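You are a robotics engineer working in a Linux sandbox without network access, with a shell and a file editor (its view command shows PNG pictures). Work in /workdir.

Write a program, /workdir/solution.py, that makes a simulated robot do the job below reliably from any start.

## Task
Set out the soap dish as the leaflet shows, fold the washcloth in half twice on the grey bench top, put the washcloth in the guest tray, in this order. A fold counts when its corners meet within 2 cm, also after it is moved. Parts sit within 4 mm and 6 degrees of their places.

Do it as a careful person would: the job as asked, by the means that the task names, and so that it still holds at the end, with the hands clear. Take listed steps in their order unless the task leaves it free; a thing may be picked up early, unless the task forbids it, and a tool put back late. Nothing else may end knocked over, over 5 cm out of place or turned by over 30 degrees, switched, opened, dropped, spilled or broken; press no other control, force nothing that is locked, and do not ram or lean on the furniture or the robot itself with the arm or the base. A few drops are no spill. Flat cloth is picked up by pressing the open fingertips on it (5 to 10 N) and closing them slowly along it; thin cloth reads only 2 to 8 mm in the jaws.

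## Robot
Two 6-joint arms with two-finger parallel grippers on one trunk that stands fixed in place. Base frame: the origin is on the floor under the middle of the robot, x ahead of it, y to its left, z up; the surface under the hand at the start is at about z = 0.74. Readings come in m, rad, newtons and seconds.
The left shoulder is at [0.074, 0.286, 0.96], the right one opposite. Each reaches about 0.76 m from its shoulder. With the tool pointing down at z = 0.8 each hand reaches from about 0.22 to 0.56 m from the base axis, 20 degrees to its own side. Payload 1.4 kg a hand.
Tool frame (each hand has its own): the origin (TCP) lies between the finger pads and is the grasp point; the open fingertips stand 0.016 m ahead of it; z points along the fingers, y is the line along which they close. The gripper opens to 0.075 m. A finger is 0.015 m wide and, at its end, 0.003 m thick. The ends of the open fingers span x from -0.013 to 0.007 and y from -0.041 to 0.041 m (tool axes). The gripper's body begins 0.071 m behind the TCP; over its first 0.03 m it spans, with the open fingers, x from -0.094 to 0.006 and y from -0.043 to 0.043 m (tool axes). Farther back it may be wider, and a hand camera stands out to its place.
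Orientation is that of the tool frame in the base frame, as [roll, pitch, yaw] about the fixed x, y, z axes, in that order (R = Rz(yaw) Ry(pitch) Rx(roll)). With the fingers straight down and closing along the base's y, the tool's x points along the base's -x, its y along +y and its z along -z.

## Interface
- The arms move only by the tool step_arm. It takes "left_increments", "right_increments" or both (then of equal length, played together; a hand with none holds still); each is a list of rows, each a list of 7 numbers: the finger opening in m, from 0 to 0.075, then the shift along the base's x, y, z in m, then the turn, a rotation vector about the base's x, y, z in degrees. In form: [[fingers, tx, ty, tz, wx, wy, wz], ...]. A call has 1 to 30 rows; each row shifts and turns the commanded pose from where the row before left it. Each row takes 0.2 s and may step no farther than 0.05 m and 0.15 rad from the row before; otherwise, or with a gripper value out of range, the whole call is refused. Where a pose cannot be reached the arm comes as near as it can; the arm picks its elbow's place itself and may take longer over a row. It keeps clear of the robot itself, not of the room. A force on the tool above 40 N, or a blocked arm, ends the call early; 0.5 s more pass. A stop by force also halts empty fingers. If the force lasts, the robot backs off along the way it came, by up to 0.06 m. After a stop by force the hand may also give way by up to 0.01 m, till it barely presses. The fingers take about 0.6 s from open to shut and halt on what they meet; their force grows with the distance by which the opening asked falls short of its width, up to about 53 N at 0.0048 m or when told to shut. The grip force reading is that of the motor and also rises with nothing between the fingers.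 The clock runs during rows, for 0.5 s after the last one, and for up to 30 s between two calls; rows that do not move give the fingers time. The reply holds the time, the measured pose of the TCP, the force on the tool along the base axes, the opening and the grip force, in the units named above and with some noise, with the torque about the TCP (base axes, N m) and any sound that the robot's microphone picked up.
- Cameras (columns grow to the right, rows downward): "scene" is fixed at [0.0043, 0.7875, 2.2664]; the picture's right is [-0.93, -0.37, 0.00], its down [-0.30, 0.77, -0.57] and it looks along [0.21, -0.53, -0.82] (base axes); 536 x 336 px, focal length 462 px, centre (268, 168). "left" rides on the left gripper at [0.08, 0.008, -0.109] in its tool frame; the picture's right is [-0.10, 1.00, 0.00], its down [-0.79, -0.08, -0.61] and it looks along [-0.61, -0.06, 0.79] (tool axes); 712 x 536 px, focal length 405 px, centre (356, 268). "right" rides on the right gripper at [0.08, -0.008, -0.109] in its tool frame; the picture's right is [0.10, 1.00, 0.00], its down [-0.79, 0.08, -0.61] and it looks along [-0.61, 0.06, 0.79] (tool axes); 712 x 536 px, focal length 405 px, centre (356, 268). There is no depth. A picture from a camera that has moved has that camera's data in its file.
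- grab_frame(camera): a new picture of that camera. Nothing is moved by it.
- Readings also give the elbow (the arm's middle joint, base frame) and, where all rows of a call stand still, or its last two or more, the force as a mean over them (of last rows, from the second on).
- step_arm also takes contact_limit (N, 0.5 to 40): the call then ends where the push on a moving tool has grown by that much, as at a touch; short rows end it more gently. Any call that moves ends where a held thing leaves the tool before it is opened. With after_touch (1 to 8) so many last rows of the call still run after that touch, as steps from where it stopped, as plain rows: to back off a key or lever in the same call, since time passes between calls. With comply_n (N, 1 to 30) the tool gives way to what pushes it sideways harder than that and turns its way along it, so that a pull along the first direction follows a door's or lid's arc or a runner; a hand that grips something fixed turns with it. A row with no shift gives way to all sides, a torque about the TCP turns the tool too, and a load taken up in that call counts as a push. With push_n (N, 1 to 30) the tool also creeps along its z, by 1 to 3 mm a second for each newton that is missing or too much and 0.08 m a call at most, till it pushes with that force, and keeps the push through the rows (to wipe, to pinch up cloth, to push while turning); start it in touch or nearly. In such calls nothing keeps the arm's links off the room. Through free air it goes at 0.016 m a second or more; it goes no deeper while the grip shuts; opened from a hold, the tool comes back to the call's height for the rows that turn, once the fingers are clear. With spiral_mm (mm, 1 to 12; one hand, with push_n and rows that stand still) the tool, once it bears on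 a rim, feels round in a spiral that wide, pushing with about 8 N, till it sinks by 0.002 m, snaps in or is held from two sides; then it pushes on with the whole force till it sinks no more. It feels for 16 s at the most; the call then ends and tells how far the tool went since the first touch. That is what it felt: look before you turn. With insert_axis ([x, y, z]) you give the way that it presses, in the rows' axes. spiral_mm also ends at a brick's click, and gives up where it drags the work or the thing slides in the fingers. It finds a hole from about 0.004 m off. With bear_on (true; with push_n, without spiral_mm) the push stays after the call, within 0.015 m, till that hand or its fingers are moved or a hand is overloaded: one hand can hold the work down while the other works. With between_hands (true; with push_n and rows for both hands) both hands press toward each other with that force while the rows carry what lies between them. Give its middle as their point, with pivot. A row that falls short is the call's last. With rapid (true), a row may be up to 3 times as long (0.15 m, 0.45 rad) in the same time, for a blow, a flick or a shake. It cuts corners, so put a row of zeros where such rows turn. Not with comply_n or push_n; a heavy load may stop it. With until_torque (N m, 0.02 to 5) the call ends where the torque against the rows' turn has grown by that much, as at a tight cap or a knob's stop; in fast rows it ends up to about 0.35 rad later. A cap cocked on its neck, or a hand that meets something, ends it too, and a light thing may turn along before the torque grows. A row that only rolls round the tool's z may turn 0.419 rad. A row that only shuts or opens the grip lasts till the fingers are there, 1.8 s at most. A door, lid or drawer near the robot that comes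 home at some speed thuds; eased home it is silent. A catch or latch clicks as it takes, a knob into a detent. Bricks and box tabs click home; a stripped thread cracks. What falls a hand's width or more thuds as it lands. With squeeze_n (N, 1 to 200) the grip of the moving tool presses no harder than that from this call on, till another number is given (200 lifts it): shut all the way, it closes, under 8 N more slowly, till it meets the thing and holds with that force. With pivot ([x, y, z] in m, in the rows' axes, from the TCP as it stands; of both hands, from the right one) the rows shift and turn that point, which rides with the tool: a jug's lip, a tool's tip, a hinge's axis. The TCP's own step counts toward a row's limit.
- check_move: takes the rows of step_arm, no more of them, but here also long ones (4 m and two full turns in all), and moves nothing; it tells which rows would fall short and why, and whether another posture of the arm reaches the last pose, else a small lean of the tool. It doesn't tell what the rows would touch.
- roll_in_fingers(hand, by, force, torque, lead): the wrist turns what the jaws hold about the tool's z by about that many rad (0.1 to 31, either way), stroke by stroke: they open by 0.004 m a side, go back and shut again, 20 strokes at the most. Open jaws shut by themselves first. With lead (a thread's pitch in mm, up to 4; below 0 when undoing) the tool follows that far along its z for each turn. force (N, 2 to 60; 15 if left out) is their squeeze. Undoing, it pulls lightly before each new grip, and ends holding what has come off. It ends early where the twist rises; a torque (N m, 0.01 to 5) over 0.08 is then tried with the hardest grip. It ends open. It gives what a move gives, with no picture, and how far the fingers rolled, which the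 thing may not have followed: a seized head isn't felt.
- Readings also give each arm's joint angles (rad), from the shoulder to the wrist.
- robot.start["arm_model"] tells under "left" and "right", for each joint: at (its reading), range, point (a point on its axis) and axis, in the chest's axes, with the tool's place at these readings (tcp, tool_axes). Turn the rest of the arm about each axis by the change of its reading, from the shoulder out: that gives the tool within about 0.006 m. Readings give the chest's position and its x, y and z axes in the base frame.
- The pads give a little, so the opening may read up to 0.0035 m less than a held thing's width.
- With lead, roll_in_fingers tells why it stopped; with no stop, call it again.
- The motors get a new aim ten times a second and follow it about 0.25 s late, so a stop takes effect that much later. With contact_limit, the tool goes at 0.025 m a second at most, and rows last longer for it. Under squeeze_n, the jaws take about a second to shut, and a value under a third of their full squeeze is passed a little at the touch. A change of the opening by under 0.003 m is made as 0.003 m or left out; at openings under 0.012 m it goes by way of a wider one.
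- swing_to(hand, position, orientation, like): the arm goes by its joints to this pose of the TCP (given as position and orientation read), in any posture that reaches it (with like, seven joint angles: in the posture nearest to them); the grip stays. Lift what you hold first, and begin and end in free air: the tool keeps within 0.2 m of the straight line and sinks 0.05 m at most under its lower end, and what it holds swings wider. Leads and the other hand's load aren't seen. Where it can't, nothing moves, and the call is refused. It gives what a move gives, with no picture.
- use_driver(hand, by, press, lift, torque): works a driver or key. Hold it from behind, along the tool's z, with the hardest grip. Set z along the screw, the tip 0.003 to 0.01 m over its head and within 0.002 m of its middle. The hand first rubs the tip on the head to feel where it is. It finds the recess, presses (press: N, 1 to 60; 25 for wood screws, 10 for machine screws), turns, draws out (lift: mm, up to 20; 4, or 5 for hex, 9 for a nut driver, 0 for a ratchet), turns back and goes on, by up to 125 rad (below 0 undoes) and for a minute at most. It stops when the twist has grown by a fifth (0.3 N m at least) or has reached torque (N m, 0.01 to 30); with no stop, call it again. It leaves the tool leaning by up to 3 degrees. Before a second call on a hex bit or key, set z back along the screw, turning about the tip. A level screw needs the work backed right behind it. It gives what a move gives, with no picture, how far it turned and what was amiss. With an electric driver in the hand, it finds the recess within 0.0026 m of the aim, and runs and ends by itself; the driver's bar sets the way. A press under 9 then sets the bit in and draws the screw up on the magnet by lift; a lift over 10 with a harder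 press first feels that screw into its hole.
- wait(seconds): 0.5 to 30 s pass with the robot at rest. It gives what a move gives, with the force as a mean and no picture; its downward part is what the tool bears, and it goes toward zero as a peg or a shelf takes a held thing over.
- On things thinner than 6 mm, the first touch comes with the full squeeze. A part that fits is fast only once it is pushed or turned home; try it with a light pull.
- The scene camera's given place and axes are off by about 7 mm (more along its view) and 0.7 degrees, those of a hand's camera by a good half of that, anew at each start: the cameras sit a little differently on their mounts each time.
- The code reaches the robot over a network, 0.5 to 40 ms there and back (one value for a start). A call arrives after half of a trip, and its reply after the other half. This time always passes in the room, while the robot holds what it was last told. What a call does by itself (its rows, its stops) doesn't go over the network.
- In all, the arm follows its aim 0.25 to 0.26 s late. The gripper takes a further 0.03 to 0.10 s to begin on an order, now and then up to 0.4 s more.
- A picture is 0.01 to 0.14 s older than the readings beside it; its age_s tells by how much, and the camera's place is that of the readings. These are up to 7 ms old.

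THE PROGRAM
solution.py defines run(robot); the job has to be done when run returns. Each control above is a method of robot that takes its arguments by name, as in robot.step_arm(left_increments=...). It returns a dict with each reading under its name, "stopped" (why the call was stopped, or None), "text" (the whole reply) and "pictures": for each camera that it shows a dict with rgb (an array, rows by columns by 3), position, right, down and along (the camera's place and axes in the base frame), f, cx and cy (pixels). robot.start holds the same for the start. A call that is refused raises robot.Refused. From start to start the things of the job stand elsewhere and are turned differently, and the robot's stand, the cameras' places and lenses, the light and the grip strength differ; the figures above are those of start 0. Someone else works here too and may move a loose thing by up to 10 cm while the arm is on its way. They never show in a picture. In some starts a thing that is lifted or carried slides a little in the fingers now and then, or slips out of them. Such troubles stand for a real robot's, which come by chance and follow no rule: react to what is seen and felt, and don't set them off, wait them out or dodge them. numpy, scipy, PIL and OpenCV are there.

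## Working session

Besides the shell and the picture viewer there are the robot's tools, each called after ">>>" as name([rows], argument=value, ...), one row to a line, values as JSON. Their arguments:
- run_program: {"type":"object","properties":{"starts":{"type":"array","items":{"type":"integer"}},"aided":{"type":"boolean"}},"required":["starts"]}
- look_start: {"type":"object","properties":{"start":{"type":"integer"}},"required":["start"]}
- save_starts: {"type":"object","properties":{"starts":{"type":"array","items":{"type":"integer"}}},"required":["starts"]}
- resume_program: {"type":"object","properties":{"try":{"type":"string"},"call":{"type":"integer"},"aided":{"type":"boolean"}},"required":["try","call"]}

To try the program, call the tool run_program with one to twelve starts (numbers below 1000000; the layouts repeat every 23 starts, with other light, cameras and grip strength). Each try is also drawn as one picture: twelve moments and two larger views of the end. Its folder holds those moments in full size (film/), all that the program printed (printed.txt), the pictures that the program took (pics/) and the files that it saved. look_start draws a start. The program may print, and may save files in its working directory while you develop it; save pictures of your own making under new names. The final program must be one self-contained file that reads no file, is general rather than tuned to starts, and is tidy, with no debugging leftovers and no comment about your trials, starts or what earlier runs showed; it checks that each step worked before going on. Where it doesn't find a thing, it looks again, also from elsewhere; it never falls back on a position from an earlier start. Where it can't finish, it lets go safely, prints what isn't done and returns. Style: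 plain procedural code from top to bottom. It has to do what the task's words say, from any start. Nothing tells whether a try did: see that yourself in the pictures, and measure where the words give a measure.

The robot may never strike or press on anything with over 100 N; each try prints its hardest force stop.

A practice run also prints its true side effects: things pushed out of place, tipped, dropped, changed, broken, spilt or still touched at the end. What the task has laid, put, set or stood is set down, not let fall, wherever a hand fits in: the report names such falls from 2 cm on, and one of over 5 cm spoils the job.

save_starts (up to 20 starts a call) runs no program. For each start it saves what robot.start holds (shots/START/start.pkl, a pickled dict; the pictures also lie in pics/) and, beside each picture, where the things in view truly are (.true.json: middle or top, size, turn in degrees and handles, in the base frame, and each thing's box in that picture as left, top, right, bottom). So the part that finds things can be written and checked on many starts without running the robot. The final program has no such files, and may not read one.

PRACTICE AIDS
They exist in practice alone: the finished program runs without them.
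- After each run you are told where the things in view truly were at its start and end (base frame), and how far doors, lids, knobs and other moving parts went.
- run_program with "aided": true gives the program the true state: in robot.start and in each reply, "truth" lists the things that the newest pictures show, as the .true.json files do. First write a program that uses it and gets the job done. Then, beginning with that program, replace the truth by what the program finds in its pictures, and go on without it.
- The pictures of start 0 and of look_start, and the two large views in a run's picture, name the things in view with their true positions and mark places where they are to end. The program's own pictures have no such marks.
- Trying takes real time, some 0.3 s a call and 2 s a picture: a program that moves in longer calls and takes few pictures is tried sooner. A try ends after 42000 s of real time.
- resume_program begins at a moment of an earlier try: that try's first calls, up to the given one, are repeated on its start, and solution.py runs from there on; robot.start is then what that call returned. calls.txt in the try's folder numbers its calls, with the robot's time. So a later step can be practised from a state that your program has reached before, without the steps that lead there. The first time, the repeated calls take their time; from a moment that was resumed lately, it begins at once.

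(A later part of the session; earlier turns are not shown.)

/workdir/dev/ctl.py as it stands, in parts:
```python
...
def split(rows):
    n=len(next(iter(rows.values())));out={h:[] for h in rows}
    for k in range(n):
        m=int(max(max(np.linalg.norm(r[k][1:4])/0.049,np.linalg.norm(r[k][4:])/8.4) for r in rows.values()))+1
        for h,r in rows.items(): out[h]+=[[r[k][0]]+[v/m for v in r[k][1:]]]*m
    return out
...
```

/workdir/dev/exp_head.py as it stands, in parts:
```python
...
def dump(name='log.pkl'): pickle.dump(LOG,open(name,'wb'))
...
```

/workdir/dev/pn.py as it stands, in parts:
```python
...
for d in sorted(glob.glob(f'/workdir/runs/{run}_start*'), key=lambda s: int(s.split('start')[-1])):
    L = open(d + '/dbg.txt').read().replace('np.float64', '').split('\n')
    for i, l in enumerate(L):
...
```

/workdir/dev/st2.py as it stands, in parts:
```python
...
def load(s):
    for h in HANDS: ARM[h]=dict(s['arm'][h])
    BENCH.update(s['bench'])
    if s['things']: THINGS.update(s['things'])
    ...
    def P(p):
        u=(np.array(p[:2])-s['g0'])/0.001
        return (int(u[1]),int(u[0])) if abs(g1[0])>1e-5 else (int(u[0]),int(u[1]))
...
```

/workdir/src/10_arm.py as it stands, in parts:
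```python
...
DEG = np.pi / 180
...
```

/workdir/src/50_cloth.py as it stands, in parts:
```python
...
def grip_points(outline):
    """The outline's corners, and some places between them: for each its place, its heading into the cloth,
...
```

```bash
cd /workdir/dev; cat > st3.py <<'E'
from st2 import *
from scipy.optimize import minimize
def feats(s):
    load(s); o=s['outline']; P=o['points']; z=P@[1,1j]; n=len(z)
    pts=[p for p in grip_points(o) if p['cost']<12]
    for p in pts:
        p['i']=int(np.argmin(np.linalg.norm(P-p['place'][:2],axis=1)))
        i=p['i']; p['ang']=[np.angle((z[(i-c)%n]-z[i])/(z[(i+c)%n]-z[i]))%(2*np.pi)/DEG for c in (6,12,32,70)]
        d=np.linalg.norm(s['true'][:,:2]-p['place'][:2],axis=1); p['true']=set(np.flatnonzero(d<0.021))
    rows=[]
    for a,b in permutations(pts,2):
        i,j=a['i'],b['i']; m=(j-i)%n
        L=abs(z[j]-z[i])
        if m>0.5*n or not 0.15<L<0.31: continue
        seg=(z[(i+np.arange(m))%n]-z[i])/((z[j]-z[i])/L)
        out=max(0,(-seg.imag).max()); inn=max(0,seg.imag.max())
        ca=np.angle((z[(i-60)%n]-z[i])/(z[j]-z[i]))%(2*np.pi)/DEG; cb=np.angle((z[i]-z[j])/(z[(j+60)%n]-z[j]))%(2*np.pi)/DEG
        lab=any((x-y)%2==1 for x in a['true'] for y in b['true'])
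        rows.append(dict(a=a,b=b,L=L,path=m*0.001,out=out,inn=inn,ca=ca,cb=cb,lab=lab))
    return rows
def kind(s):
    c=s['true']; sd=np.array([np.linalg.norm((c[i]-c[i-1])[:2]) for i in range(4)])
    if sd.max()<0.035: return 'quarter'
    if np.sort(sd)[1]<0.035 and sd.max()>0.25: return 'half'
    if s['open']>0.965: return 'flat'
    return 'first' if s['first'] else 'other'
if __name__=='__main__':
  for k,s in enumerate(S):
    if kind(s) not in ('other',) or s['run']=='031_start24': continue
    R=feats(s)
    for r in R:
        if r['L']>0.235 or r['lab']: print(k,int(r['lab']),f"L{r['L']*1000:.0f} p{r['path']*1000:.0f} o{r['out']*1000:.0f} i{r['inn']*1000:.0f}",np.round(r['a']['ang'][1:]).astype(int),round(r['ca']),np.round(r['b']['ang'][1:]).astype(int),round(r['cb']))
E
python3 st3.py | grep -v '^corners\|^pairs' > /tmp/f.txt; wc -l /tmp/f.txt; awk '$2==1' /tmp/f.txt | wc -l;  awk '$2==1' /tmp/f.txt | awk 'NR%2==0' | head -60; echo; awk '$2==0' /tmp/f.txt | head -60
```

```text
224 /tmp/f.txt
115
1 1 L213 p228 o24 i0 [89 80 83] 63 [98 92 88] 70
3 1 L269 p273 o2 i6 [71 76 90] 89 [106  96  94] 93
3 1 L242 p244 o1 i0 [102  94  92] 92 [91 92 96] 95
4 1 L267 p272 o4 i8 [69 54 77] 79 [105  96  93] 92
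4 1 L230 p233 o2 i3 [102  94  92] 93 [84 86 94] 95
18 1 L211 p227 o25 i0 [92 84 86] 63 [100  93  87] 69
19 1 L241 p252 o7 i13 [95 92 87] 92 [127  97  87] 83
20 1 L281 p284 o5 i0 [91 89 90] 88 [70 40 53] 47
22 1 L273 p277 o3 i2 [111  98  92] 91 [91 92 91] 92
22 1 L222 p243 o1 i23 [103 107 114] 137 [87 87 86] 92
23 1 L267 p287 o2 i8 [108  97  92] 96 [90 82 85] 92
23 1 L242 p261 o0 i28 [109  93  95] 121 [98 91 90] 92
29 1 L276 p280 o12 i0 [106  90  91] 86 [96 84 70] 61
31 1 L270 p272 o6 i2 [102 100  80] 81 [104  96  93] 93
32 1 L269 p271 o4 i3 [102  95  83] 82 [90 86 89] 90
33 1 L279 p282 o1 i6 [109 124 143] 143 [64 51 55] 61
34 1 L257 p272 o1 i27 [102  91  90] 93 [45 41 43] 62
39 1 L274 p276 o12 i0 [104  96  94] 87 [102  96  95] 91
40 1 L276 p279 o5 i0 [102  95  93] 90 [94 93 91] 89
46 1 L263 p286 o13 i3 [115 114 100] 94 [94 85 89] 87
48 1 L220 p238 o25 i0 [107  95  85] 64 [101  95  88] 70
50 1 L250 p269 o27 i0 [101  95 106] 88 [109  86  58] 30
57 1 L241 p253 o10 i15 [100  93  88] 93 [130  87  85] 80
58 1 L280 p283 o9 i0 [107  68  52] 46 [106  97  96] 91
59 1 L277 p279 o6 i0 [100  92  91] 87 [106  96  94] 90
66 1 L239 p252 o8 i16 [97 91 86] 92 [134  95  88] 85
67 1 L218 p237 o30 i0 [87 84 89] 61 [95 91 86] 68
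68 1 L278 p281 o12 i0 [92 88 88] 85 [84 62 59] 48
73 1 L190 p202 o13 i8 [114 120 133] 128 [ 99  95 102] 87
75 1 L266 p269 o3 i1 [108  83  79] 80 [106  95  92] 93
77 1 L242 p257 o30 i0 [98 93 92] 82 [134  92 101] 70
78 1 L277 p284 o10 i0 [94 61 46] 42 [108 108  95] 88
79 1 L276 p280 o10 i0 [110  98  93] 87 [103  95  93] 88
79 1 L247 p249 o0 i7 [59 66 83] 86 [101  94  93] 97
89 1 L217 p234 o30 i0 [88 79 90] 61 [98 94 88] 68
90 1 L255 p276 o37 i0 [107 100  95] 79 [104  89 102] 61
91 1 L277 p280 o7 i0 [102  94  91] 88 [110  99  94] 91
91 1 L267 p271 o1 i11 [61 49 72] 78 [98 86 89] 94
100 1 L196 p216 o1 i27 [71 67 78] 107 [103  93  92] 98
101 1 L274 p278 o5 i1 [105  92  91] 90 [110  98  97] 94
105 1 L246 p251 o6 i5 [26 62 91] 86 [110  97  96] 91
105 1 L278 p282 o8 i0 [116 102  95] 92 [109  99  94] 87
112 1 L262 p266 o3 i11 [101  89  79] 81 [107  95  97] 104
138 1 L259 p263 o12 i0 [123  95  65] 53 [111 101  95] 90
139 1 L255 p258 o6 i1 [120 104 106] 106 [97 90 90] 89
150 1 L274 p277 o7 i1 [100  90  90] 89 [101  97  92] 89
159 1 L263 p267 o14 i0 [106 103  95] 92 [ 67 125  59] 49
159 1 L276 p281 o9 i0 [107  91  62] 61 [106 103  95] 90
160 1 L271 p273 o6 i0 [103  89  65] 63 [109  98  92] 92
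161 1 L273 p275 o8 i0 [92 93 73] 72 [107 102  96] 90
162 1 L272 p275 o8 i0 [94 93 73] 72 [106  99  95] 90
163 1 L273 p277 o9 i0 [89 92 73] 71 [102  98  95] 90
171 1 L277 p281 o13 i0 [108  95  93] 87 [102  88  66] 61
173 1 L233 p246 o1 i18 [113 104 123] 129 [106  73  34] 54
175 1 L211 p226 o17 i14 [125 126 142] 144 [108  81  50] 44
179 1 L275 p278 o4 i5 [109  92  89] 87 [106  85  76] 85
192 1 L274 p278 o7 i3 [101  96  93] 89 [89 66 60] 58

1 0 L272 p302 o44 i0 [132  91  88] 57 [89 80 83] 80
2 0 L273 p286 o26 i0 [102 105  94] 88 [92 65 53] 28
8 0 L279 p291 o34 i0 [114 100  84] 73 [117  99 100] 78
8 0 L257 p352 o85 i2 [117  99 100] 48 [111 100  94] 92
8 0 L291 p387 o97 i0 [132  90  84] 65 [114 100  84] 31
9 0 L266 p284 o45 i0 [127 109  89] 75 [124 113 115] 87
9 0 L277 p368 o96 i0 [121 101  85] 72 [127 109  89] 36
18 0 L265 p298 o44 i0 [131  98  89] 56 [92 84 86] 82
19 0 L275 p304 o41 i1 [127  97  87] 54 [88 85 83] 83
20 0 L303 p386 o110 i0 [98 78 76] 24 [91 89 90] 55
20 0 L254 p279 o0 i34 [70 40 53] 73 [98 78 76] 105
21 0 L288 p308 o8 i8 [108 109 135] 129 [110 107  92] 109
21 0 L268 p323 o51 i0 [110 107  92] 25 [110 103 117] 105
29 0 L303 p367 o86 i0 [119 113 102] 45 [106  90  91] 62
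29 0 L288 p313 o59 i0 [127 128 112] 97 [106  90  91] 72
29 0 L281 p289 o2 i23 [96 84 70] 77 [119 113 102] 120
30 0 L286 p329 o73 i0 [88 78 75] 54 [105  94  93] 66
30 0 L251 p271 o0 i31 [105  65  63] 89 [88 78 75] 82
31 0 L299 p315 o16 i0 [120  81 105] 100 [102 100  80] 69
31 0 L308 p408 o103 i0 [104  96  93] 63 [120  81 105] 54
32 0 L299 p307 o17 i0 [115  90 104] 100 [102  95  83] 69
38 0 L285 p308 o54 i0 [103  96  91] 69 [134 132 131] 110
39 0 L277 p312 o3 i14 [123 110 105] 114 [61 44 41] 50
40 0 L263 p280 o1 i10 [105  99  93] 97 [93 92 89] 93
40 0 L258 p261 o2 i2 [93 92 89] 89 [102  95  93] 94
45 0 L301 p411 o121 i0 [103  94  91] 24 [109 100  98] 68
45 0 L272 p275 o6 i0 [116 101  95] 91 [109 100  98] 95
45 0 L305 p402 o111 i0 [116 101  95] 67 [100 102  97] 34
46 0 L294 p409 o114 i0 [116 107 103] 40 [94 85 89] 63
46 0 L270 p275 o15 i0 [100  97  94] 87 [116 107 103] 91
46 0 L294 p398 o111 i0 [100  97  94] 63 [115 114 100] 35
48 0 L236 p359 o96 i0 [101  95  88] 70 [128 134 130] 52
48 0 L272 p298 o41 i0 [127  86  85] 59 [107  95  85] 81
49 0 L272 p276 o9 i0 [45 47 46] 40 [121 101  95] 91
51 0 L277 p282 o2 i3 [46 39 43] 43 [94 83 87] 88
52 0 L282 p293 o23 i0 [127 117 113] 109 [47 50 33] 10
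53 0 L279 p290 o13 i0 [124 121 118] 113 [104  73  44] 36
54 0 L280 p290 o16 i0 [130 114 106] 105 [104  64  33] 26
55 0 L271 p284 o21 i0 [134 118 111] 100 [96 66 44] 30
57 0 L264 p287 o35 i1 [130  87  85] 60 [92 83 88] 85
59 0 L259 p290 o0 i28 [101  94  93] 100 [66 11 50] 81
59 0 L276 p279 o1 i8 [66 11 50] 48 [100  92  91] 95
64 0 L276 p303 o34 i2 [130 124  86] 58 [131 116 116] 108
64 0 L301 p347 o50 i0 [130 124  86] 51 [108 121  95] 67
64 0 L272 p313 o59 i0 [110 108 105] 101 [130 124  86] 62
66 0 L262 p310 o42 i2 [134  95  88] 57 [91 83 88] 84
67 0 L268 p314 o42 i3 [132  93  87] 57 [87 84 89] 86
68 0 L293 p357 o90 i0 [112  84  77] 46 [92 88 88] 55
68 0 L239 p277 o1 i46 [84 62 59] 78 [112  84  77] 99
68 0 L255 p420 o111 i0 [121 122 175] 46 [92 88 88] 45
69 0 L243 p384 o123 i5 [102 100  93] 54 [115 134 158] 130
72 0 L238 p268 o44 i0 [127 112 100] 66 [ 98  95 111] 88
72 0 L262 p351 o70 i0 [127 112 100] 49 [ 94  91 120] 56
72 0 L239 p254 o27 i0 [100  85  87] 83 [127 112 100] 78
73 0 L239 p275 o47 i0 [126 113 102] 65 [ 99  95 102] 73
73 0 L244 p342 o80 i0 [ 98 113 152] 73 [126 113 102] 59
73 0 L240 p256 o31 i0 [108  90  92] 74 [126 113 102] 78
74 0 L238 p258 o39 i0 [104  91  90] 70 [130 121 104] 79
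75 0 L267 p280 o4 i5 [95 88 78] 77 [108  83  79] 77
75 0 L306 p421 o131 i0 [108  83  79] 50 [134 124 122] 59
```

```bash
cd /workdir/dev; cat > st4.py <<'E'
from st3 import *
import st3
D=[]
for k,s in enumerate(S):
    if kind(s) not in ('other','first') or s['run']=='031_start24': continue
    R=feats(s)
    if R: D.append((k,kind(s),R))
pickle.dump(D,open('pairs.pkl','wb'))
E
python3 st4.py >/dev/null; cat > st5.py <<'E'
import pickle,numpy as np
from scipy.optimize import minimize
D=pickle.load(open('pairs.pkl','rb'))
def F(r):
    a,b=r['a'],r['b']; ca,cb=sorted([a['cost'],b['cost']])
    blunt=lambda p:max(p['ang'][1]-105,0)/15
    wide=lambda p:max(p['ang'][2]-98,0)/15
    return np.array([max(r['path']-0.28,0)/0.01,max(0.272-r['path'],0)/0.01,r['out']/0.01,r['inn']/0.01,min(ca,6),min(cb,6),blunt(a)+blunt(b),wide(a)+wide(b),max(r['ca']-100,0)/15+max(r['cb']-100,0)/15,max(r['L']-0.28,0)/0.01])
names='long short out inn cmin cmax blunt wide leg Llong'.split()
X=[(k,kd,np.array([F(r) for r in R]),np.array([r['lab'] for r in R])) for k,kd,R in D]
def report(w,show=False):
    ok=tot=0; bad=[]
    for k,kd,x,y in X:
        if y.any():
            tot+=1; g=y[np.argmin(x@w)]; ok+=g
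            if not g: bad.append(k)
    print(dict(zip(names,w.round(2))),ok,tot,len(X),bad)
for mask in ([1]*10,[1,1,1,0,1,1,0,0,0,0],[1,1,1,1,1,1,0,0,0,0],[1,1,1,0,1,1,1,1,0,0],[1,1,1,0,1,0,1,1,0,0]):
    m=np.array(mask,float)
    def loss(v):
        w=v[:-1]*m; L=0.05*w@w
        for k,kd,x,y in X:
            s=v[-1]-x@w; L+=np.sum(np.logaddexp(0,-s*(2*y-1)))*(0.3 if kd=='first' else 1)
        return L
    r=minimize(loss,np.zeros(11)); print(round(r.fun,1),round(r.x[-1],1),end=' '); report(r.x[:-1]*m)
E
python3 st5.py | sed 's/np.float64//g'
```

```text
88.5 4.5 {'long': (1.77), 'short': (0.33), 'out': (0.62), 'inn': (0.52), 'cmin': (1.31), 'cmax': (0.63), 'blunt': (-0.81), 'wide': (0.77), 'leg': (-0.8), 'Llong': (2.27)} 82 89 119 [30, 46, 75, 169, 174, 175, 191]
95.2 3.7 {'long': (2.16), 'short': (0.28), 'out': (0.51), 'inn': (0.0), 'cmin': (1.04), 'cmax': (0.43), 'blunt': (0.0), 'wide': (0.0), 'leg': (0.0), 'Llong': (0.0)} 80 89 119 [20, 30, 40, 46, 72, 75, 174, 175, 191]
94.1 4.1 {'long': (2.19), 'short': (0.28), 'out': (0.6), 'inn': (0.37), 'cmin': (1.06), 'cmax': (0.4), 'blunt': (0.0), 'wide': (0.0), 'leg': (0.0), 'Llong': (0.0)} 80 89 119 [30, 46, 72, 74, 75, 174, 175, 178, 191]
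93.4 4.0 {'long': (2.12), 'short': (0.29), 'out': (0.57), 'inn': (0.0), 'cmin': (1.22), 'cmax': (0.7), 'blunt': (-0.92), 'wide': (0.01), 'leg': (0.0), 'Llong': (0.0)} 78 89 119 [20, 30, 46, 72, 73, 74, 75, 174, 175, 178, 191]
101.3 3.0 {'long': (2.15), 'short': (0.24), 'out': (0.44), 'inn': (0.0), 'cmin': (0.82), 'cmax': (0.0), 'blunt': (0.76), 'wide': (0.45), 'leg': (0.0), 'Llong': (0.0)} 73 89 119 [20, 30, 40, 46, 50, 51, 59, 72, 74, 75, 77, 165, 174, 175, 178, 191]
```

```bash
cd /workdir; for s in 46 47 48 50 52 58 61 63 65 68; do echo -n "$s "; python3 - <<E
import pickle
b=pickle.load(open('runs/032_start$s/state_parts.pkl','rb'))[4]; print({k:round(float(v),3) for k,v in b.items()})
E
grep -m1 "BOX 1 " runs/032_start$s/dbg.txt | cut -c1-170; grep -m1 "end grip " runs/032_start$s/dbg.txt; grep -m1 "BOX 2 " runs/032_start$s/dbg.txt | cut -c1-170; done; cat dev/fake.py
```

```text
46 [785] BOX 1 (0.3694 0.0349 0.7400 | -2.0) size [139. 283.] stray 5 gaps [1. 4. 5. 2.] corners [[296, -103], [434, -110], [444, 174], [304, 178]] 0.5329 
[801] end grip 55.0000 10.0000
[825] BOX 2 (0.3779 0.0954 0.7400 | -9.6) size [145. 139.] stray 5 gaps [1. 2. 7. 5.] corners [[294, 39], [437, 15], [462, 154], [319, 174]] 0.2715 
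47 [411] BOX 1 (0.3912 0.0229 0.7400 | 1.6) size [139. 281.] stray 8 gaps [1. 8. 6. 2.] corners [[325, -117], [466, -118], [456, 167], [318, 159]] 0.5275 
[426] end grip 55.0000 10.0000
[450] BOX 2 (0.4005 0.0519 0.7400 | -7.0) size [149. 137.] stray 6 gaps [2. 8. 6. 5.] corners [[318, -4], [467, -28], [482, 114], [335, 126]] 0.2742 
48 [486] BOX 1 (0.3924 0.0459 0.7400 | -0.2) size [141. 279.] stray 6 gaps [1. 4. 5. 4.] corners [[322, -94], [461, -93], [464, 185], [321, 186]] 0.5316 
[502] end grip 55.0000 10.0000
[527] BOX 2 (0.3953 0.1006 0.7400 | -3.2) size [139. 137.] stray 3 gaps [4. 3. 2. 4.] corners [[323, 34], [458, 30], [472, 165], [328, 173]] 0.2575 
50 [667] BOX 1 (0.3789 0.0167 0.7400 | -0.7) size [138. 282.] stray 9 gaps [3. 2. 4. 3.] corners [[308, -125], [443, -123], [453, 156], [312, 159]] 0.5254 
[697] end grip 55.0000 10.0000
[720] BOX 2 (0.3806 0.1434 0.7400 | -12.9) size [144. 141.] stray 7 gaps [2. 9. 5. 2.] corners [[293, 91], [436, 58], [466, 197], [327, 227]] 0.2726 
52 [493] BOX 1 (0.3971 0.0524 0.7400 | 1.8) size [140. 277.] stray 6 gaps [1. 4. 4. 0.] corners [[327, -92], [469, -80], [465, 193], [327, 189]] 0.5256 
[508] end grip 55.0000 10.0000
[533] BOX 2 (0.4002 0.1473 0.7400 | -6.0) size [144. 138.] stray 3 gaps [5. 5. 4. 3.] corners [[320, 86], [465, 71], [478, 209], [337, 223]] 0.2671 
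58 [429] BOX 1 (0.3722 0.1154 0.7400 | 0.2) size [141. 278.] stray 4 gaps [7. 4. 4. 0.] corners [[301, -24], [443, -23], [442, 255], [302, 254]] 0.5282 
[444] end grip 55.0000 10.0000
[467] BOX 2 (0.3765 0.1485 0.7400 | -7.9) size [145. 136.] stray 4 gaps [5. 3. 2. 3.] corners [[296, 94], [440, 68], [457, 208], [314, 224]] 0.2655 
61 [445] BOX 1 (0.3690 0.0238 0.7400 | 2.0) size [141. 281.] stray 5 gaps [4. 6. 4. 1.] corners [[304, -119], [446, -114], [433, 166], [294, 163]] 0.5328 
[460] end grip 55.0000 10.0000
[485] BOX 2 (0.3734 0.0612 0.7400 | -3.0) size [146. 138.] stray 7 gaps [ 1.  1. 10.  3.] corners [[295, -6], [440, -9], [452, 128], [306, 132]] 0.2710 
63 [508] BOX 1 (0.3771 0.0262 0.7400 | 2.8) size [140. 283.] stray 4 gaps [1. 5. 5. 4.] corners [[313, -118], [453, -112], [441, 172], [302, 163]] 0.5328 
[522] end grip 55.0000 10.0000
[544] BOX 2 (0.3858 0.0494 0.7400 | -9.4) size [146. 139.] stray 6 gaps [1. 7. 6. 4.] corners [[304, -5], [445, -33], [470, 108], [324, 128]] 0.2727 
65 [438] BOX 1 (0.3709 0.0333 0.7400 | 0.9) size [140. 284.] stray 6 gaps [7. 7. 2. 4.] corners [[308, -110], [448, -107], [433, 171], [295, 179]] 0.5312 
[453] end grip 55.0000 10.0000
[478] BOX 2 (0.3760 0.1604 0.7400 | -2.9) size [147. 134.] stray 10 gaps [ 1. 11.  3. 11.] corners [[309, 105], [444, 82], [454, 223], [297, 232]] 0.2683 
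68 [428] BOX 1 (0.3735 0.0945 0.7400 | 0.5) size [141. 281.] stray 6 gaps [1. 4. 4. 2.] corners [[303, -48], [445, -44], [443, 235], [303, 235]] 0.5355 
[499] end grip 55.0000 15.0000
[494] BOX 2 (0.3727 0.2865 0.7400 | -0.2) size [139. 277.] stray 5 gaps [0. 3. 7. 3.] corners [[302, 147], [440, 149], [444, 425], [305, 425]] 0.5161 
# offline stand-in: exact kinematics, cloth drawn as a polygon that follows a script. usage: fake.py run variant
import sys, os, pickle, glob
os.makedirs('/tmp/fake_start0', exist_ok=True); os.chdir('/tmp/fake_start0')
exec(compile(open('/workdir/solution.py').read(), '/workdir/solution.py', 'exec'))
SHUT = [0.004]
class Fake:
    class Refused(Exception): pass
    def __init__(s, run):
        s.a, t, m, si, b, n, s.truth0 = pickle.load(open(f'/workdir/runs/{run}/state_parts.pkl', 'rb'))
        ARM.update(s.a); s.cmd = {h: chain(h, s.a[h]['q'])[0] for h in HANDS}; s.w = {h: 0.05 for h in HANDS}
        s.pics = pickle.load(open(f'/workdir/shots/{int(run.split("start")[1]) % 23}/start.pkl', 'rb'))['pictures']
        s.t = 0; c = np.array(s.truth0['washcloth']['own_corners']); s.poly = np.array([c[2], c[1], c[1] + [0.02, 0.1, 0], c[3]]); s.start = s.reply(); s.low = 9
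    def reply(s):
        r = {'stopped': None, 'text': '', 'time_s': s.t}
        for h in HANDS:
            r.update({h + '_position': s.cmd[h][0].tolist(), h + '_orientation': Rotation.from_matrix(s.cmd[h][1]).as_euler('xyz').tolist(), h + '_grip_width': s.w[h], h + '_contact_force': [0, 0, 0], h + '_joint angles': [0] * 7})
        r['truth'] = [dict(s.truth0['washcloth'], lies_open=1.0, own_corners=np.tile(s.poly[0], (4, 1)).tolist())]
        return r
    def step_arm(s, **k):
        for h in HANDS:
            rows = k.get(h + '_increments', [])
            assert len(rows) <= 30 and (h + '_increments' not in k or rows)
            for row in rows:
                assert 0 <= row[0] <= 0.075 and np.linalg.norm(row[1:4]) <= 0.05 and np.linalg.norm(row[4:]) * DEG <= 0.15, row
                s.cmd[h] = s.cmd[h][0] + row[1:4], turn(np.array(row[4:]) * DEG) @ s.cmd[h][1]; s.w[h] = max(row[0], SHUT[0])
        if 'left_increments' in k and 'right_increments' in k: assert len(k['left_increments']) == len(k['right_increments'])
        s.t += 0.5 + 0.2 * max(len(k.get(h + '_increments', [])) for h in HANDS)
        return s.reply()
    def grab_frame(s, camera):
        p = dict(s.pics[camera]); im = np.full(p['rgb'].shape, 130, np.uint8)
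        pose = compose(hand_pose(camera), ARM[camera]['camera']) if camera in HANDS else camera_pose(p)
        P = np.concatenate([np.linspace(a, b, 20) for a, b in zip(s.poly, np.roll(s.poly, 1, 0))]); P[:, 2] = 0.742
        u = project({'pose': pose, 'f': p['f'], 'centre': np.array([p['cx'], p['cy']]) - 0.5}, P)
        cv2.fillPoly(im, [np.clip(u, -5000, 5000).round().astype(np.int32)], (60, 130, 90)); p['rgb'] = im
        return s.reply() | {'pictures': {camera: p}}
F = Fake(sys.argv[1]); restore(F, f'/workdir/runs/{sys.argv[1]}/state_parts.pkl')
# no friction in the stand-in
FRICTION[:] = 0; STIFFNESS[:] = 1e5
for h in HANDS: ARM[h]['lead'][:] = 0
ASKEW.update({n: np.zeros(6) for n in PARTS})
def rect(c, sx, sy): return np.array([c + [a * sx / 2, b * sy / 2, 0] for a, b in ((-1, -1), (1, -1), (1, 1), (-1, 1))])
_drape = drape
def drape(ends, way, path):
    r = _drape(ends, way, path); length = 0.25 if path[0][1] > 0.2 else 0.13; c = np.mean([p[0] for p in ends.values()], 0) - way * length / 2
    F.poly = rect(c, 0.275, 0.275) if length > 0.2 else rect(c, 0.139, 0.278)
    return r
_slide = slide
def slide(hand, grip, frame, goal, th):
    _slide(hand, grip, frame, goal, th); T = compose(goal, inverse(frame)); F.poly = T[0] + F.poly @ T[1].T
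_fold_second = fold_second
def fold_second(box):
    r = _fold_second(box); F.poly = rect(F.poly.mean(0) - 0.068 * Y, 0.143, 0.139); return r
_tow = lay_folded
def lay_folded(*a):
    r = _tow(*a); w, way = a; F.poly = w - OFF * way + rect(0 * X, 0.142, 0.139) @ yaw_matrix(np.arctan2(way[1], way[0])).T; return r
OFF = 0.0
_pc = pinch_corner
def pinch_corner(hand, corner, way):
    r = _pc(hand, corner, way); dbg('  pinch_corner', hand, r, ps(hand_pose(hand))); return r
def find_tray_with(hand): pass
_reply = Fake.reply
def reply(s):
    r = _reply(s); a, b = np.array(r['left_position']), np.array(r['right_position'])
    if max(s.w.values()) <= 0.004 and min(a[2], b[2]) > 1.0 and 0.235 < a[1] - b[1] < 0.3 and abs(a[0] - b[0]) < 0.03 and a[0] < 0.42 and abs(a[2] - b[2]) < 0.02:
        d = (a[1] - b[1] - 0.235) / 2; r['left_position'][1] -= d; r['right_position'][1] += d
    return r
Fake.reply = reply
_glide = glide
def glide(stops, *a, **k):
    r = _glide(stops, *a, **k)
    for h, p in stops[-1].items():
        e = np.linalg.norm(hand_pose(h)[0] - p[0]); t = np.linalg.norm(turn_of(hand_pose(h)[1] @ p[1].T)) / DEG
        if e > 0.003 or t > 5: dbg('  GLIDE', h, ps(p), 'short', round(e * 1000), 'tip', round(t))
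    return r
_step = Fake.step_arm
def step_arm(s, **k):
    r = _step(s, **k)
    for h in HANDS:
        c = s.cmd[h][0] + s.cmd[h][1] @ [0.08, 0, -0.109]
        if c[0] < 0.195 and c[2] < 0.878: dbg('  STAND', h, c)
    return r
Fake.step_arm = step_arm
def checkpoint(n): dbg('CHECKPOINT', n)
def cloth_log(*a): return ''
TRY.update(end=25, mid=35, inside=0, over=0.008, take=(66, 0.018, 0.05), side=2, release=0.03)
def layer_log(*a): return ""
exec(sys.argv[2]); print('time', F.t, 'calls', ROBOT['link'].n, 'cpu', time.process_time())Traceback (most recent call last):
  File "<stdin>", line 2, in <module>
TypeError: only length-1 arrays can be converted to Python scalars
Traceback (most recent call last):
  File "<stdin>", line 2, in <module>
TypeError: only length-1 arrays can be converted to Python scalars
Traceback (most recent call last):
  File "<stdin>", line 2, in <module>
TypeError: only length-1 arrays can be converted to Python scalars
Traceback (most recent call last):
  File "<stdin>", line 2, in <module>
TypeError: only length-1 arrays can be converted to Python scalars
Traceback (most recent call last):
  File "<stdin>", line 2, in <module>
TypeError: only length-1 arrays can be converted to Python scalars
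Traceback (most recent call last):
  File "<stdin>", line 2, in <module>
TypeError: only length-1 arrays can be converted to Python scalars
Traceback (most recent call last):
  File "<stdin>", line 2, in <module>
TypeError: only length-1 arrays can be converted to Python scalars
Traceback (most recent call last):
  File "<stdin>", line 2, in <module>
TypeError: only length-1 arrays can be converted to Python scalars
Traceback (most recent call last):
  File "<stdin>", line 2, in <module>
TypeError: only length-1 arrays can be converted to Python scalars
Traceback (most recent call last):
  File "<stdin>", line 2, in <module>
TypeError: only length-1 arrays can be converted to Python scalars
```

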